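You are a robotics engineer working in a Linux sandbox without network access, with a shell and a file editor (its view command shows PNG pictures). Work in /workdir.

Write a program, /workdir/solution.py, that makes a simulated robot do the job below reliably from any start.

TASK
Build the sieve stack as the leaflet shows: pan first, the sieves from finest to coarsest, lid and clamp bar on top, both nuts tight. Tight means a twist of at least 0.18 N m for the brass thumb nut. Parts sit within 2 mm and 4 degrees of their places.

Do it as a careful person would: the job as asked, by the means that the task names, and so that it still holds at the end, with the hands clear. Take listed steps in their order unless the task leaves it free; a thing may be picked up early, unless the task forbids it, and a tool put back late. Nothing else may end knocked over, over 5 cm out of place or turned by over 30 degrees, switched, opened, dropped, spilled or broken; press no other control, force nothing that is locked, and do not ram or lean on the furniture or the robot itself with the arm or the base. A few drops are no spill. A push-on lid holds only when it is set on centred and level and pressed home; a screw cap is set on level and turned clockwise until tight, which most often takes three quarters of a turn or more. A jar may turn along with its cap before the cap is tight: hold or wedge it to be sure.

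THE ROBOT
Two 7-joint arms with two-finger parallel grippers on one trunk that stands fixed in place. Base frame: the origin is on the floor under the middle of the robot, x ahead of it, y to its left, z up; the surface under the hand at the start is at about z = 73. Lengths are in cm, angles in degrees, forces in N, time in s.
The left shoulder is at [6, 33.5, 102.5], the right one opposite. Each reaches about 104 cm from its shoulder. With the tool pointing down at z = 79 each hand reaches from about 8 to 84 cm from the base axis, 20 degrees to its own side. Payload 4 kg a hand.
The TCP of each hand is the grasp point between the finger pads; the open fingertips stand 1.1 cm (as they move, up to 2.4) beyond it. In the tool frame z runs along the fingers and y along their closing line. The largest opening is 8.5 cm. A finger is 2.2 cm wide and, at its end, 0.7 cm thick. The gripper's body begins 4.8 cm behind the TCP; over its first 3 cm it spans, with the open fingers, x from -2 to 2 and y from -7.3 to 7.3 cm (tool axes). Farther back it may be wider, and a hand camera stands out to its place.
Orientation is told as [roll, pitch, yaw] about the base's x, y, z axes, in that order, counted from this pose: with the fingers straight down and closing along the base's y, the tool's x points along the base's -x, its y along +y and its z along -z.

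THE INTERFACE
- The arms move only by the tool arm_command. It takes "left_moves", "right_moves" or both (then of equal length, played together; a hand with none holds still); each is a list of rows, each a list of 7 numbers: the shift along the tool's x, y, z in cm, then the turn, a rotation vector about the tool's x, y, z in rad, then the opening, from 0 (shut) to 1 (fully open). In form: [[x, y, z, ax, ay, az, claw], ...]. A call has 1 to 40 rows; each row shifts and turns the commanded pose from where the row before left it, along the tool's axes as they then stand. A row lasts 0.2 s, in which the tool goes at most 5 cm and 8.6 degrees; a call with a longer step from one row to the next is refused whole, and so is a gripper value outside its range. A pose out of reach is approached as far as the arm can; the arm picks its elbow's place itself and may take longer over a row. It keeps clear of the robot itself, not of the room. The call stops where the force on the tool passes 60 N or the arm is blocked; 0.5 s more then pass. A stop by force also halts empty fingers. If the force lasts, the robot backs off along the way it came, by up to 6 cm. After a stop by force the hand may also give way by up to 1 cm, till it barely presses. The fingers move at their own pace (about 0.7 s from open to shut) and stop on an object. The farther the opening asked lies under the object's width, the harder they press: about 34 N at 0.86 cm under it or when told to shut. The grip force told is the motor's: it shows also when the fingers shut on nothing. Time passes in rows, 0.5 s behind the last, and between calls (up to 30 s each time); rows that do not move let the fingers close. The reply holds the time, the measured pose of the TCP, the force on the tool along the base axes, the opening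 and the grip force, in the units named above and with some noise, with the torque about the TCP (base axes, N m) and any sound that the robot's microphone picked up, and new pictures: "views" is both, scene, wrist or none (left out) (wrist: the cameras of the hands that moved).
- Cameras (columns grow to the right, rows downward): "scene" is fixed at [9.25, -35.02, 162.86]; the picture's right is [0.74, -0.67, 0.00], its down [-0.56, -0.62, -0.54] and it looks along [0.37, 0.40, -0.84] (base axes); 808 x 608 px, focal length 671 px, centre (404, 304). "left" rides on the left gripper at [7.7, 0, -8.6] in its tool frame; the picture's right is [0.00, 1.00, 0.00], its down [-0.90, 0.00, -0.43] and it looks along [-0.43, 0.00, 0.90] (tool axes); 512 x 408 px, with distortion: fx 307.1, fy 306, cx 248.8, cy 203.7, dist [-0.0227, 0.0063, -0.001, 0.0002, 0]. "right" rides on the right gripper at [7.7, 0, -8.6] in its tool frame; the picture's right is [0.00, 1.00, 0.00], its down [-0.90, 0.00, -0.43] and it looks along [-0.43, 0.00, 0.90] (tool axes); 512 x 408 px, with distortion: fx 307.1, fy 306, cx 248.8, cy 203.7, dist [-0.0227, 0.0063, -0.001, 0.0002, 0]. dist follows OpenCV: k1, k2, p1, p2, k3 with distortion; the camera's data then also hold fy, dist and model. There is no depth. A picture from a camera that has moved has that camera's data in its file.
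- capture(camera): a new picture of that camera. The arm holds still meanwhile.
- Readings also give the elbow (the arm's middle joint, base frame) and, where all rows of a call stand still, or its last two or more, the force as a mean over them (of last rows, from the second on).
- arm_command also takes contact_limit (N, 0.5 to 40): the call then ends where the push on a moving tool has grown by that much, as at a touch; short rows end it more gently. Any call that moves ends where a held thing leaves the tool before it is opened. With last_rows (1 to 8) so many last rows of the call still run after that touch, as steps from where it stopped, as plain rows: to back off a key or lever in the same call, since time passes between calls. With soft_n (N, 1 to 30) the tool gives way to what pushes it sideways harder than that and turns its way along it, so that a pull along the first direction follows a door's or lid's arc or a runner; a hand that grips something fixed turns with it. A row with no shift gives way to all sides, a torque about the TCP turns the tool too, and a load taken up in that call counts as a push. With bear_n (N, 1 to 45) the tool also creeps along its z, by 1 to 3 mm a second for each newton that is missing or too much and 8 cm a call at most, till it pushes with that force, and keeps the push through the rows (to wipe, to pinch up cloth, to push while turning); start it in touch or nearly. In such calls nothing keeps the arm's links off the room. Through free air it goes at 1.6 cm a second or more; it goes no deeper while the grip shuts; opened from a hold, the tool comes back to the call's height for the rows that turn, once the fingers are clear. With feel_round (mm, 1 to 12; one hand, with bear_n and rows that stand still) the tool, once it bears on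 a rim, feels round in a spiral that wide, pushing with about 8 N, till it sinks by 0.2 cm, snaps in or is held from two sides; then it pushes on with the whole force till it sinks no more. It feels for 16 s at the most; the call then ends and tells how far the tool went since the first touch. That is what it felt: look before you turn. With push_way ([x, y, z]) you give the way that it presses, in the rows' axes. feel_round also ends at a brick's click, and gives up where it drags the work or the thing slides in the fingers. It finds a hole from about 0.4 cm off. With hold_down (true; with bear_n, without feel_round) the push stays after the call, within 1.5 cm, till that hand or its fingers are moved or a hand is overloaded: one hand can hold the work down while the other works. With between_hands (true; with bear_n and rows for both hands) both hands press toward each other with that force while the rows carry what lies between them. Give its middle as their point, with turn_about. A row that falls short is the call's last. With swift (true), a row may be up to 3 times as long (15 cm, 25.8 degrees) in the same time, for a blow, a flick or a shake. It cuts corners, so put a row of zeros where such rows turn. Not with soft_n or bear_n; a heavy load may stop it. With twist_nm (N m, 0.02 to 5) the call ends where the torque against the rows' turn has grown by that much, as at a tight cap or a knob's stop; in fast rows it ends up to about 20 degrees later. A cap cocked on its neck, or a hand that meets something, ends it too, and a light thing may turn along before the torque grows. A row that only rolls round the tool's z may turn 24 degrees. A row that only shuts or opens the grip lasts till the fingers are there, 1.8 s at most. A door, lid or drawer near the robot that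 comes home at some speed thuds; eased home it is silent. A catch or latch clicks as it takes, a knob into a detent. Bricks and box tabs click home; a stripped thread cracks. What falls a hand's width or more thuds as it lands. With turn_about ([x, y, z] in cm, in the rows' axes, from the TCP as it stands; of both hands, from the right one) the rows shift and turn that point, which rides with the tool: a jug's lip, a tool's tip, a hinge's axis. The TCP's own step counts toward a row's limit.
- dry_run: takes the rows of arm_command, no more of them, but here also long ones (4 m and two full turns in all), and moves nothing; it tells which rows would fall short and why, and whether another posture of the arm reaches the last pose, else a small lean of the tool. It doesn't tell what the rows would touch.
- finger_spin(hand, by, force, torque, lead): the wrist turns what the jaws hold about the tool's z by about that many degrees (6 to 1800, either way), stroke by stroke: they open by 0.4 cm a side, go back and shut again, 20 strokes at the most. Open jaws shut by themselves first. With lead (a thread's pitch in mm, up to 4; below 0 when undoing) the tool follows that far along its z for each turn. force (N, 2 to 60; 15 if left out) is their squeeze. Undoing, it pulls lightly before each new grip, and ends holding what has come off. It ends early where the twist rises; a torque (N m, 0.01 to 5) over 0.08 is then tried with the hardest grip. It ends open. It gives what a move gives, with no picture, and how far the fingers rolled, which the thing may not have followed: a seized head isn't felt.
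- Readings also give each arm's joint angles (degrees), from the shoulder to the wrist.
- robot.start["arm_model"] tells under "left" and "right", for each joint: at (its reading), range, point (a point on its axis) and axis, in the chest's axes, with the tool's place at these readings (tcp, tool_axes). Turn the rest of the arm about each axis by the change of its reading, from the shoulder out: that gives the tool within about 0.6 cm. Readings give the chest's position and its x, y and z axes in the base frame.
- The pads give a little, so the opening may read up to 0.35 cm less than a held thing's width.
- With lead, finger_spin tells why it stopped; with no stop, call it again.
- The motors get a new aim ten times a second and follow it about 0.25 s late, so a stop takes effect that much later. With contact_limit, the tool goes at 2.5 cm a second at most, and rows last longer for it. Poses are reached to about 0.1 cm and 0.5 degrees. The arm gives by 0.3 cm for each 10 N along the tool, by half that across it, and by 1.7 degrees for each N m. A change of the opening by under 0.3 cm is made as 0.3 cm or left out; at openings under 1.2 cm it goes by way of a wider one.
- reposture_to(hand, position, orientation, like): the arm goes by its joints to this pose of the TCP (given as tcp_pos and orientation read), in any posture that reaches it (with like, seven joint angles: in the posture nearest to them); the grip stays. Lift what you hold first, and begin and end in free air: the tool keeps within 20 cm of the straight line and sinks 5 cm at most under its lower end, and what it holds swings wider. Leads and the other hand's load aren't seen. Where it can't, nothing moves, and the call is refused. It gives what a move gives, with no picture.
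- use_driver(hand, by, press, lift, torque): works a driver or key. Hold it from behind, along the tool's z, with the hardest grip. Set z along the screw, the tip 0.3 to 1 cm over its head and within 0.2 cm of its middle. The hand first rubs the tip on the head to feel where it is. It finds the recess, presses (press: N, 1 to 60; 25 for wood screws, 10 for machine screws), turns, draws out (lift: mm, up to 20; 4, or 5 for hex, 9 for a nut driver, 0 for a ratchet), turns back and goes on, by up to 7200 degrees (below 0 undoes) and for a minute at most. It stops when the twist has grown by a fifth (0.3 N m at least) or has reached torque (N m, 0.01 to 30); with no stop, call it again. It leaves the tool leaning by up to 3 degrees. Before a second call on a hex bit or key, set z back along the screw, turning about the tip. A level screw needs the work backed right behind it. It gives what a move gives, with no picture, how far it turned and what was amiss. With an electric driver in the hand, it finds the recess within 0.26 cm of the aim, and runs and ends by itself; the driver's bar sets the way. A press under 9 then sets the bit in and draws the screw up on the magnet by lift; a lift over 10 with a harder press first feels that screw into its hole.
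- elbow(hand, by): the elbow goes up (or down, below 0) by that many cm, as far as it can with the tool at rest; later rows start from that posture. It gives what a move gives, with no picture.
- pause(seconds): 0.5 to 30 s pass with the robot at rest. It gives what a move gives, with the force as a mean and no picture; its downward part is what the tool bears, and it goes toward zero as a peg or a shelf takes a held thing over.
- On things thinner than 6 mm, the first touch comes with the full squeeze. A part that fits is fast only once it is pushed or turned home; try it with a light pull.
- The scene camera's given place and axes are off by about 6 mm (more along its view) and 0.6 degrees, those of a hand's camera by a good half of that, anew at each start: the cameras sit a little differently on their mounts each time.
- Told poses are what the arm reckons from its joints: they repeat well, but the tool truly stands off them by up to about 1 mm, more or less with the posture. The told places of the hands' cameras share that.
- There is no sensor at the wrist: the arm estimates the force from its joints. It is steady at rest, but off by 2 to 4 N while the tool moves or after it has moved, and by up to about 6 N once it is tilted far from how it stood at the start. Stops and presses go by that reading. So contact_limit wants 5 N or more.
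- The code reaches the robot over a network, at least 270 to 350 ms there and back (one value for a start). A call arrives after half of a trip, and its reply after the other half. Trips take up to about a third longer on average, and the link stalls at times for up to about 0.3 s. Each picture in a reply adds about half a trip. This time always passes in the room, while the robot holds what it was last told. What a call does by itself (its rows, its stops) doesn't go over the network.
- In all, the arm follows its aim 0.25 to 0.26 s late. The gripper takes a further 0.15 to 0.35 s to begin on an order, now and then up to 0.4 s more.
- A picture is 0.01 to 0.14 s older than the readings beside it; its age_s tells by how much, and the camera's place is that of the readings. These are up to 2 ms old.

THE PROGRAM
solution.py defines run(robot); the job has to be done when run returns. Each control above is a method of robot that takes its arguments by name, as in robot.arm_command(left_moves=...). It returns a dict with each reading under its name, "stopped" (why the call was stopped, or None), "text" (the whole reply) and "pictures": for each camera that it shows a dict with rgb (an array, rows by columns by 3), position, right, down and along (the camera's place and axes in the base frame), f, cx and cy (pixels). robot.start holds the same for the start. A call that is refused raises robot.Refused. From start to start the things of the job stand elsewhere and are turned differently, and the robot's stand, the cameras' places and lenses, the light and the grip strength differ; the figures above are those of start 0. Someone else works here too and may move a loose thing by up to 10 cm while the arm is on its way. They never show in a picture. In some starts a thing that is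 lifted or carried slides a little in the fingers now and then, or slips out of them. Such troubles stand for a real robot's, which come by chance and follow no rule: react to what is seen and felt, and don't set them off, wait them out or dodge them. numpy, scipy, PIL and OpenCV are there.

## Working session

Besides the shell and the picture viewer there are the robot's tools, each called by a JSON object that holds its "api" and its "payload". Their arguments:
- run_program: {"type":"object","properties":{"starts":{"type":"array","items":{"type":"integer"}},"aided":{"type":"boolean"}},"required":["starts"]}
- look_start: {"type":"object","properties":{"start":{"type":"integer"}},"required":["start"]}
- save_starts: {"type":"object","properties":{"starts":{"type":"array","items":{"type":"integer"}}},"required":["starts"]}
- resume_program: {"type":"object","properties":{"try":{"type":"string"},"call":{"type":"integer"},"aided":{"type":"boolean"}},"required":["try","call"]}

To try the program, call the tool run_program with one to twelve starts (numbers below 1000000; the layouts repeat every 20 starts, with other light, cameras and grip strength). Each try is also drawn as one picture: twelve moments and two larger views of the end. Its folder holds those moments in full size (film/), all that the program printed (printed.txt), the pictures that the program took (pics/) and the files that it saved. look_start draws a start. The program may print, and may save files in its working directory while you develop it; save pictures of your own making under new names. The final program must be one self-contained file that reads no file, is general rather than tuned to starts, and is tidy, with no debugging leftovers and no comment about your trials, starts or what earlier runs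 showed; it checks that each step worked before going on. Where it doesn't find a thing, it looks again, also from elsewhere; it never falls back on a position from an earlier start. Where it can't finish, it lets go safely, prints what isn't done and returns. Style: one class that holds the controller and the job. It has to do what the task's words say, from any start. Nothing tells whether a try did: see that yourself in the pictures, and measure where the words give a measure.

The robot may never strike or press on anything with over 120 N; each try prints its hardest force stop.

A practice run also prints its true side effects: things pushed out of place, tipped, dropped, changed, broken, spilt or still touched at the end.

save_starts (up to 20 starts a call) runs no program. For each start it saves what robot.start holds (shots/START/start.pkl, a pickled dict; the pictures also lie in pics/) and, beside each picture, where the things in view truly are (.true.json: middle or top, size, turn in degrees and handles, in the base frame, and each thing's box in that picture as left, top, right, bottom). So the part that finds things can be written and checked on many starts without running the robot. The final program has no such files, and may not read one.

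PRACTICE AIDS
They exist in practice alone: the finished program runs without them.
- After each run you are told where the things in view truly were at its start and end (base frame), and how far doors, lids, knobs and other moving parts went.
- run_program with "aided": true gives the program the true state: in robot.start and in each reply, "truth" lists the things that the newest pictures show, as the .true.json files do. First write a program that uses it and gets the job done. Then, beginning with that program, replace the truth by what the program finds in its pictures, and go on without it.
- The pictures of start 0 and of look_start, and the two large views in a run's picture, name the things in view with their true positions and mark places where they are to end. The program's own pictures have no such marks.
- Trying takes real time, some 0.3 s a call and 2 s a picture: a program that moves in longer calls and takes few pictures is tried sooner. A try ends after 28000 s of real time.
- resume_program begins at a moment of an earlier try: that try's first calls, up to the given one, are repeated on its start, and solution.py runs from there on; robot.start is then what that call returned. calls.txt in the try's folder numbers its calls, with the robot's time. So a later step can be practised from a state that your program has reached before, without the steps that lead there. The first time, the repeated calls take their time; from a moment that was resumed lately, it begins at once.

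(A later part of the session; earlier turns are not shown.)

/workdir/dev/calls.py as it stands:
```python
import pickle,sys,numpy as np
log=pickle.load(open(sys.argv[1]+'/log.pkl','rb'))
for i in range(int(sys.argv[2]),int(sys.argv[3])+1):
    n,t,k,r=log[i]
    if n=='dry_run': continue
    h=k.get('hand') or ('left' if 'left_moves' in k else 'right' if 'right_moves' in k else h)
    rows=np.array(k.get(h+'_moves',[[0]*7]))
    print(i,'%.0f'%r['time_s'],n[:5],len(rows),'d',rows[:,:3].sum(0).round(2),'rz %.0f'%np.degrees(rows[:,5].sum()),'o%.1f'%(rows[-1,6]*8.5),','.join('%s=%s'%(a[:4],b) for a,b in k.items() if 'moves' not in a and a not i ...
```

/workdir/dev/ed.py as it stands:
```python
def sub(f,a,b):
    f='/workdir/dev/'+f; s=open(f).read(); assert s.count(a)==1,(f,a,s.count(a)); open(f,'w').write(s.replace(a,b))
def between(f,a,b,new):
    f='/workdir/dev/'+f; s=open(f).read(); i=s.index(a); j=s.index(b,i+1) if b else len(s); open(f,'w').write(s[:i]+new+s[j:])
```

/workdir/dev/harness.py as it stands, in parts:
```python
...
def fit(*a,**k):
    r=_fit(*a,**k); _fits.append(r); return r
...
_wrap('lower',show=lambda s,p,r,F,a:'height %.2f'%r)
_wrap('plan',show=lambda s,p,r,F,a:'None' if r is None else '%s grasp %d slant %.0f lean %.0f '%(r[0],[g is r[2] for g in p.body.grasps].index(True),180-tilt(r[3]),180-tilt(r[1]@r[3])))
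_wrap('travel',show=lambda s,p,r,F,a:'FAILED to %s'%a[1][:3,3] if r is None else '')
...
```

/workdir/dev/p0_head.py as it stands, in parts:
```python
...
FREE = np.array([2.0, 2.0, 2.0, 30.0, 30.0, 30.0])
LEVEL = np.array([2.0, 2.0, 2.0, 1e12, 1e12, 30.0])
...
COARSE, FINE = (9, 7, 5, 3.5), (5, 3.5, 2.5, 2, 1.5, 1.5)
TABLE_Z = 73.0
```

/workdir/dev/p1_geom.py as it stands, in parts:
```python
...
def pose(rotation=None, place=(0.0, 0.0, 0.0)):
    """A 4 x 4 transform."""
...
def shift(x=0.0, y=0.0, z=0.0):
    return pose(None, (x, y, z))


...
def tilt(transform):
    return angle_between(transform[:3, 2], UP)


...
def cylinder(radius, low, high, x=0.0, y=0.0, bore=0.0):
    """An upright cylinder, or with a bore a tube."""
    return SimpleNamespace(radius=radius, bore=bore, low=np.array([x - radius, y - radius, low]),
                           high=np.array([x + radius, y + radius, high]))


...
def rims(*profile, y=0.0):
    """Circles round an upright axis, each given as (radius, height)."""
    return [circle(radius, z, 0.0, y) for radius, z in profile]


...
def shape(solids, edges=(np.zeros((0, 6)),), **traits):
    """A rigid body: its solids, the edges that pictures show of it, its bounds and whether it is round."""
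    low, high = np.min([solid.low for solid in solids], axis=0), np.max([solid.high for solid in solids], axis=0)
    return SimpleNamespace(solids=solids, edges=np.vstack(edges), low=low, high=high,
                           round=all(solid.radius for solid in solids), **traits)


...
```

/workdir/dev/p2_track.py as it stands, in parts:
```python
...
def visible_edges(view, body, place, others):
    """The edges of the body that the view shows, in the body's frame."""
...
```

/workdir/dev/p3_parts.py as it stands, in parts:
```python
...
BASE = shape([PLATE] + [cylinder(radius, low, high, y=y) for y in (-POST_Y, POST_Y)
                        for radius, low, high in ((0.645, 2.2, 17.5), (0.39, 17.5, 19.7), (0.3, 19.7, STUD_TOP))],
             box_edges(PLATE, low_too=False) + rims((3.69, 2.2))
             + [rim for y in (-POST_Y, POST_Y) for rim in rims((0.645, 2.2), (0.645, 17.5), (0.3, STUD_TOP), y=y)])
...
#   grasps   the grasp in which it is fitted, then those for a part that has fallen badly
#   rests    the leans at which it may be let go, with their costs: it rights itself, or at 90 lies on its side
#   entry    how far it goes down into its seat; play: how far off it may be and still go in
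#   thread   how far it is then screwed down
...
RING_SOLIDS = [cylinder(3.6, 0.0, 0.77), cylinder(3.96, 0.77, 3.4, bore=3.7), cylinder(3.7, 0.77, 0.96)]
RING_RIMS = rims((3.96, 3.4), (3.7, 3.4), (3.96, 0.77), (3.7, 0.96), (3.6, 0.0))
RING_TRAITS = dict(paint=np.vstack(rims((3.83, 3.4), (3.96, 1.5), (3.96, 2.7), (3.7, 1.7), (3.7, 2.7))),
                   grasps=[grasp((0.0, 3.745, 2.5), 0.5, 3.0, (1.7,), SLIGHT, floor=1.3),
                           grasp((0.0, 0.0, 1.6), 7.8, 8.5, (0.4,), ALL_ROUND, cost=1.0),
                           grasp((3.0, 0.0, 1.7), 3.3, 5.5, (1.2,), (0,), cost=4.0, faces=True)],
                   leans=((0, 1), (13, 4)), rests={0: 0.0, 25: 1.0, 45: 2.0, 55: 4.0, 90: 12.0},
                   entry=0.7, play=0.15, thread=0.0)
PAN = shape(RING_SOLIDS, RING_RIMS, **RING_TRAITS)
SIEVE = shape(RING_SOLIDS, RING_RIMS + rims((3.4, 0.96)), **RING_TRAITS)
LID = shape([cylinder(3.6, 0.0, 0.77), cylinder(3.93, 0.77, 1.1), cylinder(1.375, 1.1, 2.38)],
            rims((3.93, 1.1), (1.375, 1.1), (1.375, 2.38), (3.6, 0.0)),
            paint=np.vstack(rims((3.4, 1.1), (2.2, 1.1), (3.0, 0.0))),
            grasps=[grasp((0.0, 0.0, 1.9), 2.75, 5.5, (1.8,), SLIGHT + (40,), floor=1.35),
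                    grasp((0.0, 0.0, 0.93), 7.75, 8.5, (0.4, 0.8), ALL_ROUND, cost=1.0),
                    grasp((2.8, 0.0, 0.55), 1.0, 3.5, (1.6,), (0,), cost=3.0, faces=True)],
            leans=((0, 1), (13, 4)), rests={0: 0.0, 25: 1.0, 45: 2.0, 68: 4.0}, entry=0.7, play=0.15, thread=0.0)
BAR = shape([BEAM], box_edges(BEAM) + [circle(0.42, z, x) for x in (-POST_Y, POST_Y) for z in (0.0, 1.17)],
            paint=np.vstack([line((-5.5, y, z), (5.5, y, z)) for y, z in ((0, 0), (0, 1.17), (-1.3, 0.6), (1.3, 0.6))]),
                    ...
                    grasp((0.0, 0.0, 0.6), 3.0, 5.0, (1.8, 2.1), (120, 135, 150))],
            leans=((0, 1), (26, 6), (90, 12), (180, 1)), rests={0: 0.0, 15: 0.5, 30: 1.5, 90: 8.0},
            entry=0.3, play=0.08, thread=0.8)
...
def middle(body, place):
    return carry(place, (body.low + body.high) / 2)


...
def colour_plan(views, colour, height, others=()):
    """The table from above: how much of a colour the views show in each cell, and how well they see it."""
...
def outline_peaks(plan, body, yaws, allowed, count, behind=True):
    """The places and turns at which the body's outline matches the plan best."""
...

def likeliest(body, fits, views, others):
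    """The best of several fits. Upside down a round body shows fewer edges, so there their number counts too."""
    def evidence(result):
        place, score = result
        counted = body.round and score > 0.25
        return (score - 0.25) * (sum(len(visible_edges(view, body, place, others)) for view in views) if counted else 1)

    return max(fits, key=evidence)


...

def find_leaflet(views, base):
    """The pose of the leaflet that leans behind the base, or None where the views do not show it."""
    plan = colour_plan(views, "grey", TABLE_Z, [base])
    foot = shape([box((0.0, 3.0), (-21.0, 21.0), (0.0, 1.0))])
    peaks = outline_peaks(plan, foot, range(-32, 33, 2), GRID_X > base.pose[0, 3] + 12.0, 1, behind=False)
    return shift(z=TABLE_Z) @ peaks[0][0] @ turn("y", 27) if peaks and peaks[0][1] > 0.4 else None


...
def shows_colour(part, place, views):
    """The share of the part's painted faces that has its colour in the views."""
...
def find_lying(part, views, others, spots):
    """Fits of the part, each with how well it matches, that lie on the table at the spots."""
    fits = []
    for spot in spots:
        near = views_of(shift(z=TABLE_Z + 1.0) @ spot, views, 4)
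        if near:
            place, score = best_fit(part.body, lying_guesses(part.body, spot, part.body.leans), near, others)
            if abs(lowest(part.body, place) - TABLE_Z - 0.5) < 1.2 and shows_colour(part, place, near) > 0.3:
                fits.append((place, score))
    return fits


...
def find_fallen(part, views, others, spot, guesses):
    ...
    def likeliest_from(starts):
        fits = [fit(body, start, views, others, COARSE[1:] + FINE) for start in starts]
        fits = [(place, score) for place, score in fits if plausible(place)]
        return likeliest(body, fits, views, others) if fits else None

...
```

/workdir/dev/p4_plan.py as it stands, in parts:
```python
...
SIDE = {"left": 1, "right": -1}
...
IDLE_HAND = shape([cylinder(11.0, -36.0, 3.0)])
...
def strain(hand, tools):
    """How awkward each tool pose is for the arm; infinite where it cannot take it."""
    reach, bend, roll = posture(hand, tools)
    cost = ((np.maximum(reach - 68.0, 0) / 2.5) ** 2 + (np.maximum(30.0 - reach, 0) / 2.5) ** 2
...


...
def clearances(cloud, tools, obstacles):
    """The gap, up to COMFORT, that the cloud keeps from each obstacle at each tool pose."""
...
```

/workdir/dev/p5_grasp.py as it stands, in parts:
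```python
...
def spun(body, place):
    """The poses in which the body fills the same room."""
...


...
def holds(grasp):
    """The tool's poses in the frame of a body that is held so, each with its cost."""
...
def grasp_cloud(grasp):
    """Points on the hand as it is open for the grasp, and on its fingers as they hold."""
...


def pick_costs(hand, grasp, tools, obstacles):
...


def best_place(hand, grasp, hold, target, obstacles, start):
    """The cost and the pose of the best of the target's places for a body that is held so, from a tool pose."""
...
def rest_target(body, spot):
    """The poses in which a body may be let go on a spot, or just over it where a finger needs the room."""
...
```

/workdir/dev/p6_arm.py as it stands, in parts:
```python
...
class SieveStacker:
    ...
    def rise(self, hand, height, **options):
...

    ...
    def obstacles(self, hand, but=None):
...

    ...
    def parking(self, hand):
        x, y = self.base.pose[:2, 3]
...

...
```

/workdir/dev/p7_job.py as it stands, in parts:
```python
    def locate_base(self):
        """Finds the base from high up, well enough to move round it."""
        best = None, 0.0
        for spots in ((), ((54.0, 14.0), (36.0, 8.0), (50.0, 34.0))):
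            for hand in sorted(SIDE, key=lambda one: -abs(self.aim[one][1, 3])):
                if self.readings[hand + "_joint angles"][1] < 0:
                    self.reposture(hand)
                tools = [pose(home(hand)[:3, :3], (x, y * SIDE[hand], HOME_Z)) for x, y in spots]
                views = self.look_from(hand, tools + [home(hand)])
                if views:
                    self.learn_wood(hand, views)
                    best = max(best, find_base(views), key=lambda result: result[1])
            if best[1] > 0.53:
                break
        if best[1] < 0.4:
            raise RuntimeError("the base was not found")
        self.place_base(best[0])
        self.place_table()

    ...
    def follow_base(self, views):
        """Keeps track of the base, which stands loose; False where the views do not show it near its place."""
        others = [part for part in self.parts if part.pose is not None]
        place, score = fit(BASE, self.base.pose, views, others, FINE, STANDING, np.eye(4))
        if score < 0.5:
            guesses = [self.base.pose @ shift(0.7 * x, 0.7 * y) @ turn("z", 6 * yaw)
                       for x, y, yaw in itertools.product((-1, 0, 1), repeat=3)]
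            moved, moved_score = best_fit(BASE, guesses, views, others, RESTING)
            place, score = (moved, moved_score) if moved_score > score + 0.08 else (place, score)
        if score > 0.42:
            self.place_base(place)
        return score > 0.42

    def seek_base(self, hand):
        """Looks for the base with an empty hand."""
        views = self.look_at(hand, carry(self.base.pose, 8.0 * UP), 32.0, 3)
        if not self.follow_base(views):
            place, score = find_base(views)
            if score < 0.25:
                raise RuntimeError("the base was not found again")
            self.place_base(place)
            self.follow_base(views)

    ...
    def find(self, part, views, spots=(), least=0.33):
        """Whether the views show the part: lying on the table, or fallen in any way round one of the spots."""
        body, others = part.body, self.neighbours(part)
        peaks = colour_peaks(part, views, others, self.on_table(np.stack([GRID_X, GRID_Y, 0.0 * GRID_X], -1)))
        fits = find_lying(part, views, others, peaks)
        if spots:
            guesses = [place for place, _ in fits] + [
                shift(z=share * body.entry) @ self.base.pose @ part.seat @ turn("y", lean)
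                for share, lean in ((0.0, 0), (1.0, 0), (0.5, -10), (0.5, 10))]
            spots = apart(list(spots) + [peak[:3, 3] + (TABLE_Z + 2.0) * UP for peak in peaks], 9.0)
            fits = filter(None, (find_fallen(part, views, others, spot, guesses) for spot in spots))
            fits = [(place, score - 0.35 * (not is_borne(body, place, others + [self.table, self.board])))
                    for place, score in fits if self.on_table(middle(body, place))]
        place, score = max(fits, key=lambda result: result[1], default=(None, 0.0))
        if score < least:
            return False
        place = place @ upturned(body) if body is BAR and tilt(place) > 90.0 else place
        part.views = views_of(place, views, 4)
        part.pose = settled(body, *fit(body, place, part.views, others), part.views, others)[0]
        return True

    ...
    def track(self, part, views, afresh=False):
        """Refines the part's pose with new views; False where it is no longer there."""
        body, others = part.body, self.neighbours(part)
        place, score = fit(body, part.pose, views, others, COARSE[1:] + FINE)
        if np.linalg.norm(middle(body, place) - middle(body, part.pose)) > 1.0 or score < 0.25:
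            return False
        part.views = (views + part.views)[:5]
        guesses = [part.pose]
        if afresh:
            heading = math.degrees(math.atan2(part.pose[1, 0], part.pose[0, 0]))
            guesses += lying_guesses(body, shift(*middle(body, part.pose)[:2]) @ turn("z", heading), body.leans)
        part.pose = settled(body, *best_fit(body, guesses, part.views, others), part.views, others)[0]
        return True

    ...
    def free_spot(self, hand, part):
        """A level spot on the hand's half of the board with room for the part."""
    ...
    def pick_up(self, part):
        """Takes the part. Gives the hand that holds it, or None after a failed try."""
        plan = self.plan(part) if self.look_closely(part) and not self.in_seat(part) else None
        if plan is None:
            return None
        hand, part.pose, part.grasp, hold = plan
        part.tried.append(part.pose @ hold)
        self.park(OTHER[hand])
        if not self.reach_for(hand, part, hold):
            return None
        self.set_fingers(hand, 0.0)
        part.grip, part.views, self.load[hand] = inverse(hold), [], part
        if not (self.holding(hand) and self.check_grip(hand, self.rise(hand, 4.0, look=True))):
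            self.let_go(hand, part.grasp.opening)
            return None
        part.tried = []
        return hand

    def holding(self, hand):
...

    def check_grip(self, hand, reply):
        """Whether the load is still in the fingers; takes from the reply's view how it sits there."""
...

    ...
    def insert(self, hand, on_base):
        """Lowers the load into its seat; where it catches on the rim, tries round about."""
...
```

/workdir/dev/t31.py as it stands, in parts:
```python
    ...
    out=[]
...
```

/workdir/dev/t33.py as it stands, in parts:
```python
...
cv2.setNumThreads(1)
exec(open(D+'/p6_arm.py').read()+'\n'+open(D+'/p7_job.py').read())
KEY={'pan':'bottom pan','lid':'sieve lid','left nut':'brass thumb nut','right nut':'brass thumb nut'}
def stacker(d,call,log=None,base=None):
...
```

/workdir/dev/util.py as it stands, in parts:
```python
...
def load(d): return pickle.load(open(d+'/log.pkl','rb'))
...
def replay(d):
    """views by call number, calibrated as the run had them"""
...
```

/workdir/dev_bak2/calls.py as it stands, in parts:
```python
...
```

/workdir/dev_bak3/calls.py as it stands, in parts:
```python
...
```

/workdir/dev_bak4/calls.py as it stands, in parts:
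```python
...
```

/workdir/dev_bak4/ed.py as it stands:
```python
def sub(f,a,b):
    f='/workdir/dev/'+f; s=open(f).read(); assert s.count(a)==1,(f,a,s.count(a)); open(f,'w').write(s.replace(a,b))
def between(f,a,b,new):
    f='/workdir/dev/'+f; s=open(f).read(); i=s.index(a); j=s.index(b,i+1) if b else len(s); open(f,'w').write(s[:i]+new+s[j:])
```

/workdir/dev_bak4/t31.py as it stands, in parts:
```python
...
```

```bash
cd /workdir && grep -n "best_fit(\|likeliest(" dev/p*.py | cut -c1-150; python3 - <<'EOF'
import sys; sys.path.insert(0,'dev')
from ed import *
f='p3_parts.py'
sub(f,"""SIEVE = shape(RING_SOLIDS, RING_RIMS + rims((3.4, 0.96)), **RING_TRAITS)
""","""SIEVE = shape([cylinder(3.6, 0.0, 0.77, bore=3.38)] + RING_SOLIDS[1:],
              RING_RIMS + rims((3.4, 0.96), (3.38, 0.77), (3.38, 0.0)), **RING_TRAITS)
""")
between(f,"def likeliest(","def find_leaflet",'''def likeliest(part, fits, views, others):
    """The best of several fits. A round part looks much the same upside down: its colour and the number of its
    edges count too."""
    def evidence(result):
        place, score = result
        if not part.body.round or score < 0.25:
            return score - 0.25
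        edges = sum(len(visible_edges(view, part.body, place, others)) for view in views)
        return (score - 0.25) * edges * (0.2 + shows_colour(part, place, views))

    return max(fits, key=evidence)


def best_fit(part, guesses, views, others=(), stiffness=FREE):
    """The best of the part's fits that begin at the guesses."""
    rough = sorted((fit(part.body, guess, views, others, COARSE, stiffness) for guess in guesses), key=lambda r: -r[1])
    fits = [fit(part.body, place, views, others, FINE, stiffness) for place, _ in rough[:3]]
    return likeliest(part, fits, views, others)


def find_base(base, views):
    """The base's likeliest pose and how well it matches."""
    plan = colour_plan(views, base.colour, TABLE_Z + 3.0)
    peaks = outline_peaks(plan, base.body, range(-90, 90, 6), plan[1] > 0, 5)
    guesses = [shift(z=TABLE_Z + 1.0) @ place for place, _ in peaks]
    return best_fit(base, guesses, views, stiffness=LEVEL) if guesses else (None, 0.0)


''')
sub(f,"best_fit(part.body, lying_guesses","best_fit(part, lying_guesses")
sub(f,"return likeliest(body, fits, views, others) if fits","return likeliest(part, fits, views, others) if fits")
f='p7_job.py'
sub(f,"max(best, find_base(views)","max(best, find_base(self.base, views)")
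sub(f,"score = find_base(views)","score = find_base(self.base, views)")
sub(f,"best_fit(BASE, guesses","best_fit(self.base, guesses")
sub(f,"*best_fit(body, guesses","*best_fit(part, guesses")
EOF
cat > dev/t36.py <<'EOF'
from t33 import *
d='/workdir/runs/018_start45'; log,V,base=replay(d); s=stacker(d,278,log); part=s.parts[5]
print(middle(LID,part.pose),tilt(part.pose),part.pose[:3,2],'leaflet',s.leaflet.pose[:3,3])
places=spun(LID,part.pose)
for hand in SIDE:
    obs=[o for o in s.obstacles(hand,part) if o.body is not IDLE_HAND]
    for gi,g in enumerate(LID.grasps):
        for cost,hold in holds(g):
            c=pick_costs(hand,g,places@hold,obs); st=strain(hand,places@hold)
            gaps=clearances(grasp_cloud(g),places@hold,obs); ok=np.isfinite(st)
            if gi==0 or not ok.any(): continue
            k=np.where(ok,gaps.min(1),-9).argmax()
            if gaps[k].min()>-.35: print(hand,gi,'slant %3.0f'%(180-tilt(hold)),'cost',c.min().round(1),'best gap %.2f'%gaps[k].min(),obs[gaps[k].argmin()].name,'lean %.0f'%(180-tilt(places[k]@hold)), 'place',best_place(hand,g,hold,rest_target(LID,s.free_spot(hand,part)),obs,places[k]@hold)[0].round(1))
EOF
cd dev && python3 t36.py | awk 'NR%2==1' | head -30
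```

```text
dev/p3_parts.py:189:def likeliest(body, fits, views, others):
dev/p3_parts.py:199:def best_fit(body, guesses, views, others=(), stiffness=FREE):
dev/p3_parts.py:203:    return likeliest(body, fits, views, others)
dev/p3_parts.py:211:    return best_fit(BASE, guesses, views, stiffness=LEVEL) if guesses else (None, 0.0)
dev/p3_parts.py:269:            place, score = best_fit(part.body, lying_guesses(part.body, spot, part.body.leans), near, others)
dev/p3_parts.py:419:        return likeliest(body, fits, views, others) if fits else None
dev/p7_job.py:38:            moved, moved_score = best_fit(BASE, guesses, views, others, RESTING)
dev/p7_job.py:175:        part.pose = settled(body, *best_fit(body, guesses, part.views, others), part.views, others)[0]
[59.773  3.302 74.668] 149.1667538720959 [ 0.508  0.067 -0.859] leaflet [62.   2.4 73. ]
left 1 slant 150 cost 3.1 best gap 0.95 leaflet lean 1 place inf
right 1 slant 150 cost 3.8 best gap 0.77 leaflet lean 1 place inf
```

```bash
cd /workdir && python3 dev/calls.py runs/018_start46 370 384 | cut -c1-200; awk '$1>=369 && $1<=404' runs/018_start46/trace.txt | sed -e 's/  */ /g' | cut -c1-170 | head -16
```

```text
 369 790 track True first 0.48 last 0.49 at [-0.01 6.36 20.34] tilt 5.2 | true [ 0. 6.4 20.4] tilt 0 err [-0.01 -0.04 -0.06]
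 370 790 SCENE right nut [(array([-0.08, 6.31, 20.4 ]), 0), (array([-43.58, 1.41, -58.5 ]), 91)]
 370 790 search right nut
 376 805 follow_base True 0.66/0.66(1) [48.58 9.1 ] yaw 0.1 true [([48.5, 9.0], -90.0)]
 376 805 find right nut True 0.51 at [ 0.06 6.33 20.43] tilt 4.2 | true [ 0. 6.4 20.4] tilt 0 err [ 0.06 -0.07 0.03]
 376 805 pick_up right nut
 380 819 track True first 0.56 last 0.16 at [-0. 6.37 20.4 ] tilt 1.8 | true [ 0. 6.4 20.4] tilt 0 err [-0. -0.03 0. ]
 380 819 plan left grasp 2 slant 90 lean 92 
 382 828 track False first 0.47 last 0.47 at [-0. 6.37 20.4 ] tilt 1.8 | true [ 0. 6.4 20.4] tilt 0 err [-0. -0.03 0. ]
 383 828 SCENE right nut [(array([-0.08, 6.3 , 20.4 ]), 0), (array([-43.58, 1.4 , -58.5 ]), 91)]
 383 828 search right nut
 389 843 follow_base True 0.65/0.65(1) [48.61 9.09] yaw 0.1 true [([48.5, 9.0], -90.0)]
 389 843 find right nut True 0.70 at [-0.04 6.35 20.39] tilt 4.1 | true [ 0. 6.4 20.4] tilt 0 err [-0.04 -0.05 -0.01]
 389 843 pick_up right nut
 393 857 track True first 0.55 last 0.15 at [-0.04 6.35 20.4 ] tilt 3.3 | true [ 0. 6.4 20.4] tilt 0 err [-0.04 -0.05 0. ]
 393 857 plan left grasp 2 slant 90 lean 92 Traceback (most recent call last):
  File "/workdir/dev/calls.py", line 6, in <module>
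    h=k.get('hand') or ('left' if 'left_moves' in k else 'right' if 'right_moves' in k else h)
                                                                                            ^
NameError: name 'h' is not defined
```

```bash
cd /workdir && awk '$1>=394 && $1<=470' runs/018_start46/trace.txt | grep -v "SCENE\|search" | sed -e 's/  */ /g' | cut -c1-150 | head -24; python3 - <<'EOF'
import pickle
log=pickle.load(open('/workdir/runs/018_start46/log.pkl','rb'))
for i in range(394,404):
    n,t,k,r=log[i]
    if n=='arm_command': print(i,t,r['left_tcp_pos'],r['left_force'],r['left_width'])
EOF
```

```text
 395 862 track True first 0.59 last 0.59 at [-0.05 6.36 20.42] tilt 1.9 | true [ 0. 6.4 20.4] tilt 0 err [-0.05 -0.04 0.02]
 397 866 track True first 0.63 last 0.57 at [-0.07 6.36 20.43] tilt 1.3 | true [ 0. 6.4 20.4] tilt 0 err [-0.07 -0.04 0.03]
 399 868 > arm_command {} STOP row 4 (left) arm was blocked; the commanded pose is now the {'stops so far': 1} F [-4.8, 4.6, -7.8] Tz 0.45 w 3.0 p [49
 399 870 check_grip True w3.00 sc 0.45/0.63 grip [-1.46 -0. 1.99] lean 84.1 at [ 0.03 6.31 20.42] tilt 1.8 | true [ 0. 6.4 20.4] tilt 0 err [ 0.03 -0.
 399 870 set_aside right nut left
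 401 870 > arm_command {} STOP row 6 (left) held thing left the tool; the commanded pose is {'stops so far': 1} F [-4.3, 0.7, -1.9] Tz 0.45 w 0.0 p [5
 401 874 travel FAILED to [51.63 33.7 79.1 ]
 401 874 check_grip False w0.00 sc 0.00/0.00 grip [-1.46 -0. 1.99] lean 84.1 at [ 0.93 13.65 24.98] tilt 13.8 | true [-0.1 6.4 20.4] tilt 0 err [1.03 
 401 874 bring FAILED
 402 874 > arm_command {} {'stops so far': 1} F [-3.5, 2.4, -1.5] Tz 0.21 w 5.0 p [50.02, 24.24, 100.01] yaw 60.2 q7 87.0
 403 876 > arm_command {} {'stops so far': 1} F [-1.5, 2.2, -3.2] Tz 0.19 w 5.0 p [51.86, 29.55, 102.02] yaw 60.2 q7 88.8
 406 878 > arm_command {} {'stops so far': 1} F [0.8, 1.1, 0.1] Tz 0.07 w 8.52 p [54.67, 18.56, 92.9] yaw 59.9 q7 72.9
 408 882 > arm_command {} {'stops so far': 1} F [-0.9, 0.9, -2.5] Tz -0.11 w 8.52 p [50.54, 29.18, 92.88] yaw -180.0 q7 -14.4
 410 888 > arm_command {} {'stops so far': 1} F [-0.1, 2.8, -1.0] Tz -0.24 w 8.52 p [43.38, 25.02, 92.84] yaw 60.0 q7 54.0
 410 893 find right nut False 0.50 
 412 893 > arm_command {} {'stops so far': 1} F [-0.3, 0.5, 0.3] Tz -0.04 w 8.52 p [61.11, 14.84, 99.75] yaw 25.1 q7 107.3
 414 898 > arm_command {} {'stops so far': 1} F [-0.3, 0.6, 0.7] Tz -0.02 w 8.52 p [57.0, 34.53, 97.8] yaw 44.9 q7 99.4
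 416 901 > arm_command {} {'stops so far': 1} F [1.8, 1.8, -1.0] Tz -0.04 w 8.52 p [51.49, 43.23, 96.92] yaw 90.1 q7 70.0
 418 904 > arm_command {} {'stops so far': 1} F [1.4, 1.1, 1.9] Tz 0.09 w 8.52 p [49.52, 27.34, 96.83] yaw 120.2 q7 21.4
 418 907 find right nut False 0.50 
 420 907 > arm_command {} {'stops so far': 1} F [-0.3, 2.1, 1.5] Tz -0.15 w 8.52 p [42.15, 42.99, 99.95] yaw 89.9 q7 66.1
 422 913 > arm_command {} {'stops so far': 1} F [-1.7, 0.2, -0.5] Tz -0.1 w 8.52 p [42.26, 6.7, 111.69] yaw -60.1 q7 56.3
 424 916 > arm_command {} {'stops so far': 1} F [0.0, -0.8, -0.7] Tz -0.04 w 8.52 p [49.48, 2.5, 111.64] yaw 179.9 q7 -32.8
 426 922 > arm_command {} {'stops so far': 1} F [0.1, 0.3, 0.4] Tz -0.02 w 8.52 p [43.3, 13.16, 111.66] yaw -119.9 q7 0.4
395 ('travel', None) [50.48, 22.99, 94.34] [-5.2, 3.0, -1.5] 5.04
396 ('pick_up', 'right nut') [49.67, 20.1, 94.6] [-5.9, 5.3, -2.0] 5.04
397 ('pick_up', 'right nut') [48.96, 17.13, 94.69] [-4.2, 3.8, -0.7] 5.04
398 ('pick_up', 'right nut') [48.95, 17.16, 94.69] [-5.9, 4.4, -1.1] 3.0
399 ('pick_up', 'right nut') [49.05, 17.11, 95.06] [-4.8, 4.6, -7.8] 3.0
401 ('travel', 'right nut') [50.02, 24.24, 100.01] [-4.3, 0.7, -1.9] 0.0
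402 ('set_aside', 'right nut') [50.02, 24.24, 100.01] [-3.5, 2.4, -1.5] 5.0
403 ('set_aside', 'right nut') [51.86, 29.55, 102.02] [-1.5, 2.2, -3.2] 5.0
```

```bash
cd /workdir && python3 - <<'EOF'
import sys; sys.path.insert(0,'dev')
from ed import *
f='p3_parts.py'
sub(f,"""#   rests    the leans at which it may be let go, with their costs: it rights itself, or at 90 lies on its side
""","""#   rests    the leans at which it may be let go, with their costs: under 90 it rights itself, at 90 it lies on
#            its side, and beyond that it stays upside down, to be taken again where there is room
""")
sub(f,"55: 4.0, 90: 12.0},","55: 4.0, 90: 12.0, 150: 30.0},")
sub(f,"""            leans=((0, 1), (13, 4)), rests={0: 0.0, 25: 1.0, 45: 2.0, 68: 4.0}, entry=0.7, play=0.15, thread=0.0)
""","""            leans=((0, 1), (13, 4)), rests={0: 0.0, 25: 1.0, 45: 2.0, 68: 4.0, 150: 30.0},
            entry=0.7, play=0.15, thread=0.0)
""")
sub(f,"30: 1.5, 90: 8.0},","30: 1.5, 90: 8.0, 165: 30.0},")
f='p7_job.py'
sub(f,"""        if not (self.holding(hand) and self.check_grip(hand, self.rise(hand, 4.0, look=True))):
""","""        lift = self.holding(hand) and self.rise(hand, 4.0, look=True, contact_limit=15.0)
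        if not lift or lift["stopped"] or not self.check_grip(hand, lift):
""")
sub(f,"""        place, score = max(fits, key=lambda result: result[1], default=(None, 0.0))
""","""        taken = [middle(body, other.pose) for other in others if other.body is body]
        fits = [(place, score) for place, score in fits
                if all(np.linalg.norm(middle(body, place) - centre) > 1.5 for centre in taken)]
        place, score = max(fits, key=lambda result: result[1], default=(None, 0.0))
""")
EOF
cd dev && cat >> t36.py <<'EOF'
s.aim={h:s.parking(h) for h in SIDE}; t0=time.time()
r=s.plan(part); print(r and (r[0],180-tilt(r[3]),180-tilt(r[1]@r[3])),time.time()-t0)
EOF
python3 t36.py | tail -3; time OMP_NUM_THREADS=1 OPENBLAS_NUM_THREADS=1 python3 t33.py cache/f1.pkl
```

```text
right 1 slant 150 cost 3.8 best gap 0.77 leaflet lean 1 place 30.4
right 1 slant 150 cost 3.5 best gap 0.95 leaflet lean 1 place 30.4
('left', 150.00000000000003, 0.9699071055066213) 0.4232447147369385
151 cases 8 bad
015:25 247 left nut 90 False None
018:45 217 lid 152 143 0.6
018:46 307 right nut 91 False None
018:46 404 right nut 0 False None
018:46 461 right nut 0 False None
018:46 518 right nut 0 False None
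018:64 317 left nut 0 16 0.3
018:69 376 right nut 0 180 0.05
real	5m55.764s
user	11m20.067s
sys	0m17.952s
```

```bash
cd /workdir; for s in 41 43 48 50 51 53 58 64 69; do d=runs/018_start$s; echo == $s $(grep -E "DROP|SCENE|plan None|regain|seek_base|reposture |held thing|blocked|Error|REFUSED|leant" $d/trace.txt | sed -E -e 's/^ *[0-9]+ +[0-9]+ +//' -e 's/INJECTED DROP ([a-z]+).*/D:\1/' -e 's/ODD DROP ([a-z]+).*lean ([0-9]+).*/O:\1\2/' -e 's/SCENE.*\]\), ([0-9]+)\)\]/s\1/' -e 's/.*held thing.*/SLIP/' -e 's/.*blocked.*/BLOCKED/' | cut -c1-20 | tr '\n' ' '); done; python3 dev/t31.py runs/018_* | cut -c1-13,60-260
```

```text
== 41 D:pan s22 O:finest90 s0 D:medium s14 D:lid s14 O:clamp75 s90 s90 s8 D:left s0 D:right s0
== 43 s0 SLIP s0 D:left s0 s0 O:right90 > arm_command {} { > arm_command {} { s0 > elbow {'by': 30.0} BLOCKED
== 48 D:fine s16 D:coarse s4 D:clamp s0 s0 SLIP s0
== 50 D:pan s0 D:finest s0 D:lid s23 s0 D:right s0
== 51 O:fine90 s90 s0 O:left90 s0
== 53 O:pan90 s0 O:finest90 s0 O:coarse90 s90 O:left90 s0 reposture left SLIP s0 s0 s0 reposture left nut l REFUSED reposture_to s0 reposture left nut l SLIP s0 s0
== 58 D:pan s30 s10 O:medium90 s0 reposture left D:coarse s14 reposture left D:lid s0 s0 D:right s0
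== 64 O:pan90 s0 D:medium s24 D:coarse s4 s19 SLIP s90 s0
== 69 D:pan s0 O:finest90 SLIP s0 D:fine s11 D:medium s49 s0 SLIP D:coarse s0 SLIP s0 SLIP s0
018_start41   6, -2 14.0: -2,  6 16.2: 10,  7 18.1: 13,  8 * C: -2, -1 C: -4, -0
018_start43  12,  9 14.0: -0,  5 16.2: 18, -2 18.1:  4, -4 * C:-11,  3 * C: -7,  3
018_start45  -7,  2 14.0:  5, -1 18.1:  6,  3 * C:2071,-77 C:2069,-85
018_start46   6, -4 14.0:  4,  1 16.2: -5,  4 18.1: -2, -6 * C: 10, -3 C:117,-82
018_start47  -6, -5 18.1:  4, 14 * * C:478,-1639 * * C:475,-1641
018_start48   0,  2 14.0:  2, -5 16.1: 10, -2 18.1:  4, -0 * C: -5,  8 C: -1, 11
018_start50   1,  6 14.0: -2,  8 * 16.2:  3,  2 18.1: -0, -8 * C:  6,  6 * C: -1, -0
018_start51  -2,  1 14.0: 14,  3 16.1: 11, -6 18.1:  3, -6 * C:-12,  1 C: -9,  4
018_start53   8, -5 14.0:  5, -1 16.2: 10,  3 18.1:  4,  3 * * C:  1,  3 * C: -3, -4
018_start58  10,  6 14.0: -6, -2 16.2: -5,  0 18.1:  0,  3 * * C: -5,  7 C: -7,  7
018_start64  11,  0 14.0:  0, -2 16.1:  7,  7 18.1: -1, -5 * C: -8, -3 * C: -9, -3
018_start69   0,  5 16.1: -5,  3 18.1:  2, -9 * C: -0,  1 C:  1,  7
```

```bash
cd /workdir && grep -n -B12 -A8 "> elbow" runs/018_start43/trace.txt | sed -e 's/  */ /g' | cut -c1-210 | head -24; echo; awk '/install left nut/{f=1} f' runs/018_start53/trace.txt | grep -v "track\|SCENE\|follow_base" | sed -e 's/  */ /g' | cut -c1-190 | sed -n '8,46p'
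```

```text
185- 285 600 lower height 0.01
186- 287 608 start_thread True sunk 0.09
187- 287 608 release_at left nut left
188- 289 611 follow_base True 0.67/0.67(1) [58.48 -0.98] yaw 0.1 true [([58.5, -1.0], -90.0)]
189- 289 611 release_at True 0.57 0.58 at [-0.06 6.38 20.5 ] tilt 0.0 | true [ 0. 6.4 20.4] tilt 0 err [-0.06 -0.02 0.1 ]
190- 289 611 install right nut
191- 289 611 pick_up right nut
192- 295 622 track True first 0.51 last 0.50 at [ 13.65 -26.62 1. ] tilt 0.0 | true [ 13.6 -26.6 1. ] tilt 0 err [ 0.05 -0.02 -0. ]
193- 295 622 plan right grasp 0 slant 0 lean 0 
194- 297 628 track True first 0.54 last 0.51 at [ 13.65 -26.62 1. ] tilt 0.0 | true [ 13.6 -26.6 1. ] tilt 0 err [ 0.05 -0.02 -0. ]
195- 299 632 track True first 0.55 last 0.53 at [ 13.66 -26.62 1. ] tilt 0.0 | true [ 13.6 -26.6 1. ] tilt 0 err [ 0.06 -0.02 -0. ]
196- 301 636 check_grip True w3.00 sc 0.54/0.54 grip [0.02 0. 2.87] lean 0.2 at [ 13.67 -26.56 4.96] tilt 0.1 | true [ 13.6 -26.5 4.9] tilt 0 err [ 0.07 -0.06 0.06]
197: 304 639 > elbow {'by': 30.0} {'right hand out of reach, approached as far as the arm can': 'row 1'} F [0.3, 0.1, -0.7] Tz -0.14 w 3.0 p [68.37, -27.12, 82.37] yaw -89.3 q7 108.4
198: 306 642 > elbow {'by': 30.0} {'right hand out of reach, approached as far as the arm can': 'row 1'} F [1.2, -0.9, -1.0] Tz -0.03 w 2.97 p [65.57, -26.87, 82.95] yaw -89.1 q7 124.5
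199: 308 645 > elbow {'by': 30.0} {'right hand out of reach, approached as far as the arm can': 'row 1'} F [2.7, -1.6, -2.2] Tz 0.12 w 2.97 p [63.72, -26.69, 83.49] yaw -88.9 q7 133.9
200: 310 648 > elbow {'by': 30.0} {'right hand out of reach, approached as far as the arm can': 'row 1'} F [1.6, -0.4, -0.2] Tz -0.09 w 2.97 p [62.8, -26.55, 83.65] yaw -88.9 q7 139.5
201- 312 652 check_grip True w2.97 sc 0.57/0.58 grip [0.01 0. 2.89] lean 0.1 at [ 2.48 -23.49 5.99] tilt 90.1 | true [ 2.4 -23.3 6.1] tilt 90 err [ 0.08 -0.19 -0.11]
202- 312 652 ODD DROP right nut lean 90 z 4.5
203- 315 658 set_aside right nut right
204: 318 661 > elbow {'by': 30.0} {'right hand out of reach, approached as far as the arm can': 'row 1'} F [0.9, -1.5, -0.9] Tz -0.02 w 5.01 p [60.92, -32.63, 80.2] yaw 97.7 q7 139.4
205: 320 663 > elbow {'by': 30.0} {'right hand out of reach, approached as far as the arm can': 'row 1'} F [1.4, -1.7, -1.0] Tz -0.01 w 5.01 p [60.95, -33.82, 80.18] yaw 90.8 q7 138.3
206: 322 665 > elbow {'by': 30.0} {'right hand out of reach, approached as far as the arm can': 'row 1'} F [2.4, -0.5, -1.6] Tz 0.08 w 5.01 p [60.89, -35.04, 80.21] yaw 96.4 q7 137.3
207- 323 666 > arm_command {} {'the right wrist leant on something, up to 28 N': ''} F [2.3, -1.9, -0.4] Tz 0.11 w 5.01 p [60.84, -35.55, 80.24] yaw 118.7 q7 136.1
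208- 324 667 > arm_command {} {'the right wrist leant on something, up to 29 N': ''} F [1.9, -1.7, -0.2] Tz 0.07 w 5.01 p [60.85, -35.55, 80.24] yaw 112.9 q7 136.1

 299 660 ODD DROP left nut lean 90 z 4.5
 302 665 set_aside left nut left
 305 669 search left nut
 306 669 dry: left hand would fall short: row 3, 4, 5, 6, 7, 8, 9, 10, 11, 12, 13, 14, 15 (row 3: joint 4 at its end (1 is at the shoulder); short by 0.9 cm and 6.0 degrees; another posture 
 307 669 dry: left hand would fall short: row 4, 5, 6, 7, 8, 9, 10, 11, 12, 13, 14, 15, 16 (row 4: joint 4, 7 at its end (1 is at the shoulder); short by 1.0 cm and 6.0 degrees; another post
 308 669 dry: left hand would fall short: row 2, 3, 5, 6, 7, 8, 9, 10, 11, 12, 13, 14, 15, 16, 17 (row 2: joint 4 at its end (1 is at the shoulder); short by 2.9 cm and 0.0 degrees; another 
 309 669 dry: left hand would fall short: row 2, 3, 4, 6, 7, 8, 9, 10, 11, 12, 13, 14, 15, 16, 17, 18 (row 2: joint 4 at its end (1 is at the shoulder); short by 3.7 cm and 0.0 degrees; anot
 309 669 reposture left
 310 669 > arm_command {} {'left hand out of reach, approached as far as the arm can': 'row 3 (row 3: joint 4 at its end (1 is at the shoulder); short by 1.9 cm and 0.0 degrees)'} F [1.8, -1
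 311 673 > reposture_to {'position': [42.0, 20.0, 106.0], 'orientation': [0.0, 0.0, 25.0]} F [-1.6, 0.1, 1.2] Tz 0.17 w 5.04 p [42.04, 20.0, 105.96] yaw 25.2 q7 131.9
 317 700 find left nut True 0.78 at [ 2.3 23.65 1.5 ] tilt 90.0 | true [ 2.3 23.7 1.5] tilt 91 err [-0. -0.05 -0. ]
 317 700 pick_up left nut
 321 712 plan left grasp 2 slant 75 lean 16 
 327 726 check_grip True w2.95 sc 0.62/0.61 grip [ 1.32 -0. 2.13] lean 74.6 at [ 2.39 23.66 5.5 ] tilt 90.6 | true [ 2.3 23.7 5.5] tilt 91 err [ 0.09 -0.04 0. ]
 327 726 set_aside left nut left
 329 726 > arm_command {} STOP row 16 (left) held thing left the tool; the commanded pose i F [0.9, 0.0, 1.1] Tz 0.36 w 0.0 p [46.52, 26.54, 79.22] yaw 120.0 q7 25.8
 329 731 travel FAILED to [46.49 26.54 79.2 ]
 329 731 check_grip False w0.00 sc 0.00/0.00 grip [ 1.32 -0. 2.13] lean 74.6 at [ 2.47 23.53 3.64] tilt 29.8 | true [ 5. 16.5 1. ] tilt 180 err [-2.53 7.03 2.64]
 329 731 bring FAILED
 332 735 search left nut
 338 748 find left nut True 0.79 at [ 5.01 16.47 1. ] tilt 180.0 | true [ 5. 16.5 1. ] tilt 180 err [ 0.01 -0.03 -0. ]
 338 748 pick_up left nut
 342 760 plan right grasp 3 slant 135 lean 45 
 344 766 travel FAILED to [51.24 15.64 80.92]
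 345 766 search left nut
 351 777 find left nut True 0.77 at [ 5.03 16.47 1. ] tilt 180.0 | true [ 5. 16.5 1. ] tilt 180 err [ 0.03 -0.03 -0. ]
 351 777 pick_up left nut
 355 790 plan left grasp 3 slant 135 lean 45 
 361 804 check_grip True w3.01 sc 0.75/0.75 grip [ 0.42 -0. 1.32] lean 134.8 at [ 5.03 16.47 4.98] tilt 179.9 | true [ 5. 16.5 4.9] tilt 180 err [ 0.03 -0.03 0.08]
 361 804 set_aside left nut left
 363 810 check_grip True w3.01 sc 0.70/0.70 grip [ 0.41 -0. 1.34] lean 134.9 at [ 2.41 23.52 3.55] tilt 89.9 | true [ 2.4 23.5 3.6] tilt 90 err [ 0.01 0.02 -0.05]
 365 814 check_grip True w3.01 sc 0.70/0.70 grip [ 0.42 -0. 1.33] lean 134.9 at [ 2.52 23.5 1.44] tilt 89.7 | true [ 2.5 23.5 1.5] tilt 90 err [ 0.02 -0. -0.06]
 365 814 lower height -0.06
 368 818 search left nut
 374 831 find left nut True 0.76 at [ 2.44 23.44 1.42] tilt 90.1 | true [ 2.4 23.5 1.5] tilt 90 err [ 0.04 -0.06 -0.08]
 374 831 pick_up left nut
 378 842 plan left grasp 1 slant 45 lean 45 
 384 858 check_grip True w2.95 sc 0.57/0.58 grip [-1.05 -0. 2.78] lean 45.3 at [ 2.46 23.58 5.48] tilt 89.8 | true [ 2.5 23.5 5.5] tilt 90 err [-0.04 0.08 -0.02]
 384 858 set_aside left nut left
```

```bash
cd /workdir && awk '$1>=323 && $1<=345' runs/018_start43/trace.txt | sed -e 's/  */ /g' | cut -c1-170 | head -14; python3 - <<'EOF'
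import pickle
log=pickle.load(open('/workdir/runs/018_start43/log.pkl','rb'))
for i in range(311,332):
    n,t,k,r=log[i]
    if n!='dry_run' and 'right_elbow' in r: print(i,n,t and t[0],len(k.get('right_moves',[])),r['right_tcp_pos'],r['right_orientation'],'elb',r['right_elbow'],r['right_joint angles'])
EOF
grep -l "leant" runs/01[678]_*/trace.txt
```

```text
 323 666 > arm_command {} {'the right wrist leant on something, up to 28 N': ''} F [2.3, -1.9, -0.4] Tz 0.11 w 5.01 p [60.84, -35.55, 80.24] yaw 118.7 q7 136.1
 324 667 > arm_command {} {'the right wrist leant on something, up to 29 N': ''} F [1.9, -1.7, -0.2] Tz 0.07 w 5.01 p [60.85, -35.55, 80.24] yaw 112.9 q7 136.1
 325 668 SCENE right nut [(array([ 0.02, 6.38, 20.4 ]), 0), (array([ 2.52, -20.22, 1. ]), 0)]
 325 668 search right nut
 327 668 > elbow {'by': 30.0} {'right hand out of reach, approached as far as the arm can': 'row 1', 'the right wrist leant on something, up to 25 N': ''} F [1.8, -1.7, -
 328 670 > arm_command {} STOP row 1 (right) arm was blocked; the commanded pose is now the {'the right wrist leant on something, up to 30 N': '', 'stops so far': 1} F [3
 328 672 travel FAILED to [ 54.5 -20.74 92.57]
 330 672 > elbow {'by': 30.0} {'right hand out of reach, approached as far as the arm can': 'row 1', 'stops so far': 1} F [3.2, -0.9, -0.6] Tz 0.15 w 8.51 p [60.63, -35.5
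 331 673 > arm_command {} {'stops so far': 1} F [2.1, -2.6, -1.3] Tz -0.25 w 8.51 p [60.62, -35.52, 84.19] yaw 154.9 q7 135.6
 332 674 > elbow {'by': 30.0} {'right hand out of reach, approached as far as the arm can': 'row 1', 'stops so far': 1} F [1.6, -0.3, -0.9] Tz -0.26 w 8.51 p [60.6, -35.5
 333 675 > arm_command {} {'stops so far': 1} F [1.7, -0.3, -0.9] Tz -0.25 w 8.51 p [60.6, -35.53, 84.14] yaw 152.4 q7 135.6
 334 676 > elbow {'by': 30.0} {'right hand out of reach, approached as far as the arm can': 'row 1', 'stops so far': 1} F [1.6, -0.3, -1.0] Tz -0.26 w 8.51 p [60.6, -35.5
 335 678 > arm_command {} {'stops so far': 1} F [2.3, -1.9, 0.3] Tz -0.04 w 8.51 p [60.84, -35.23, 84.67] yaw -140.5 q7 131.8
 336 679 > elbow {'by': 30.0} {'right hand out of reach, approached as far as the arm can': 'row 1', 'stops so far': 1} F [1.5, -2.2, 0.6] Tz -0.09 w 8.51 p [60.92, -35.2
311 arm_command travel 3 [60.92, -26.34, 84.08] [-177.6, 90.0, 92.2] elb [41.59, -54.51, 108.7] [-30.3, 81.6, -13.7, 63.2, -59.6, 96.1, 142.8]
312 arm_command travel 2 [60.95, -26.31, 80.14] [-156.3, 90.0, 113.6] elb [42.1, -54.5, 105.2] [-30.0, 86.6, -13.6, 59.2, -58.8, 96.0, 143.8]
313 arm_command install 1 [60.95, -26.33, 80.19] [-174.7, 90.0, 95.1] elb [42.1, -54.5, 105.2] [-30.1, 86.5, -13.6, 59.3, -58.7, 96.0, 143.8]
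314 arm_command install 3 [60.92, -30.3, 80.18] [-161.4, 90.0, 108.5] elb [41.12, -56.2, 104.1] [-32.7, 88.0, -13.0, 54.0, -57.1, 100.2, 141.2]
315 arm_command install 1 [60.96, -30.26, 80.23] [-172.0, 90.0, 97.7] elb [41.12, -56.2, 104.1] [-32.7, 87.9, -13.1, 54.1, -57.1, 100.2, 141.2]
316 arm_command set_aside 1 [60.96, -30.26, 80.23] [-174.1, 90.0, 95.6] elb [41.12, -56.2, 104.1] [-32.7, 87.9, -13.1, 54.1, -57.1, 100.2, 141.2]
317 arm_command set_aside 2 [60.91, -32.66, 80.19] [-152.6, 90.0, 117.2] elb [40.5, -57.09, 103.31] [-34.2, 89.1, -12.8, 50.3, -56.3, 102.9, 139.4]
318 elbow set_aside 0 [60.92, -32.63, 80.2] [-172.1, 90.0, 97.7] elb [40.5, -57.09, 103.31] [-34.1, 89.1, -12.8, 50.3, -56.3, 102.8, 139.4]
319 arm_command set_aside 1 [60.94, -33.8, 80.13] [-136.8, 90.0, 133.0] elb [40.19, -57.51, 102.71] [-34.8, 89.9, -12.7, 48.0, -56.0, 104.3, 138.3]
320 elbow set_aside 0 [60.95, -33.82, 80.18] [-178.9, 90.0, 90.8] elb [40.19, -57.51, 102.71] [-34.8, 89.9, -12.7, 48.1, -56.0, 104.3, 138.3]
321 arm_command set_aside 1 [60.9, -35.04, 80.2] [170.3, 90.0, 80.1] elb [39.91, -57.89, 102.29] [-35.6, 90.5, -12.6, 46.0, -55.7, 105.7, 137.3]
322 elbow set_aside 0 [60.89, -35.04, 80.21] [-173.4, 90.0, 96.4] elb [39.9, -57.9, 102.2] [-35.6, 90.5, -12.6, 46.0, -55.7, 105.7, 137.3]
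323 arm_command set_aside 1 [60.84, -35.55, 80.24] [-151.6, 89.8, 118.7] elb [39.91, -58.0, 101.6] [-35.7, 91.4, -12.7, 43.7, -55.4, 107.2, 136.1]
324 arm_command set_aside 1 [60.85, -35.55, 80.24] [-157.5, 89.8, 112.9] elb [39.91, -58.0, 101.6] [-35.7, 91.4, -12.7, 43.6, -55.5, 107.3, 136.1]
327 elbow travel 0 [60.85, -35.55, 80.24] [-157.5, 89.8, 112.8] elb [39.91, -58.0, 101.6] [-35.7, 91.4, -12.7, 43.6, -55.5, 107.3, 136.1]
328 arm_command travel 1 [60.64, -35.52, 81.02] [-116.4, 89.0, 153.9] elb [39.9, -57.91, 102.69] [-35.5, 89.9, -11.4, 45.9, -56.7, 107.3, 136.3]
330 elbow travel 0 [60.63, -35.51, 81.0] [-117.7, 89.0, 152.6] elb [40.01, -57.9, 102.7] [-35.5, 89.9, -11.4, 45.8, -56.7, 107.4, 136.3]
331 arm_command travel 1 [60.62, -35.52, 84.19] [-115.5, 89.1, 154.9] elb [39.6, -58.11, 105.69] [-36.0, 85.8, -12.0, 49.6, -56.6, 107.0, 135.6]
runs/018_start43/trace.txt
```

```bash
cd /workdir && head -12 solution.py | cut -c1-140; cat dev/p9_run.py; sed -n 1,62p dev/p1_geom.py
```

```text
import contextlib
import functools
import itertools
import math
from types import SimpleNamespace

import cv2
import numpy as np
from scipy.spatial import cKDTree
from scipy.spatial.transform import Rotation

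UP = np.array([0.0, 0.0, 1.0])
def run(robot):
    SieveStacker(robot).build()
# ---------------------------------------------------------------- poses

def pose(rotation=None, place=(0.0, 0.0, 0.0)):
    """A 4 x 4 transform."""
    result = np.eye(4)
    if rotation is not None:
        result[:3, :3] = rotation
    result[:3, 3] = place
    return result


def shift(x=0.0, y=0.0, z=0.0):
    return pose(None, (x, y, z))


def turn(axis, degrees):
    """A turn about "x", "y", "z" or a unit vector."""
    vector = np.eye(3)["xyz".index(axis)] if isinstance(axis, str) else np.asarray(axis, float)
    return pose(cv2.Rodrigues(vector * math.radians(degrees))[0])


def inverse(transform):
    rotation = transform[:3, :3].T
    return pose(rotation, -rotation @ transform[:3, 3])


def carry(transform, points):
    return np.asarray(points, float) @ transform[:3, :3].T + transform[:3, 3]


def unit(vectors):
    vectors = np.asarray(vectors, float)
    return vectors / np.maximum(np.linalg.norm(vectors, axis=-1, keepdims=True), 1e-9)


def rotation_vector(rotation):
    return Rotation.from_matrix(rotation[:3, :3]).as_rotvec()


def angle_between(a, b):
    return math.degrees(math.acos(np.clip(unit(a) @ unit(b), -1.0, 1.0)))


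def tilt(transform):
    return angle_between(transform[:3, 2], UP)


def align(source, target):
    """The shortest turn that takes one direction to another."""
    axis = np.cross(source, target)
    if np.linalg.norm(axis) < 1e-9:
        axis = np.cross(source, np.eye(3)[np.argmin(np.abs(source))])
    return turn(unit(axis), angle_between(source, target))


def nudge(transform, step):
    """The transform shifted by step[:3] and turned by step[3:] about its own origin."""
    return pose(cv2.Rodrigues(np.asarray(step[3:], float))[0] @ transform[:3, :3],
                transform[:3, 3] + step[:3])


# ---------------------------------------------------------------- shapes
```

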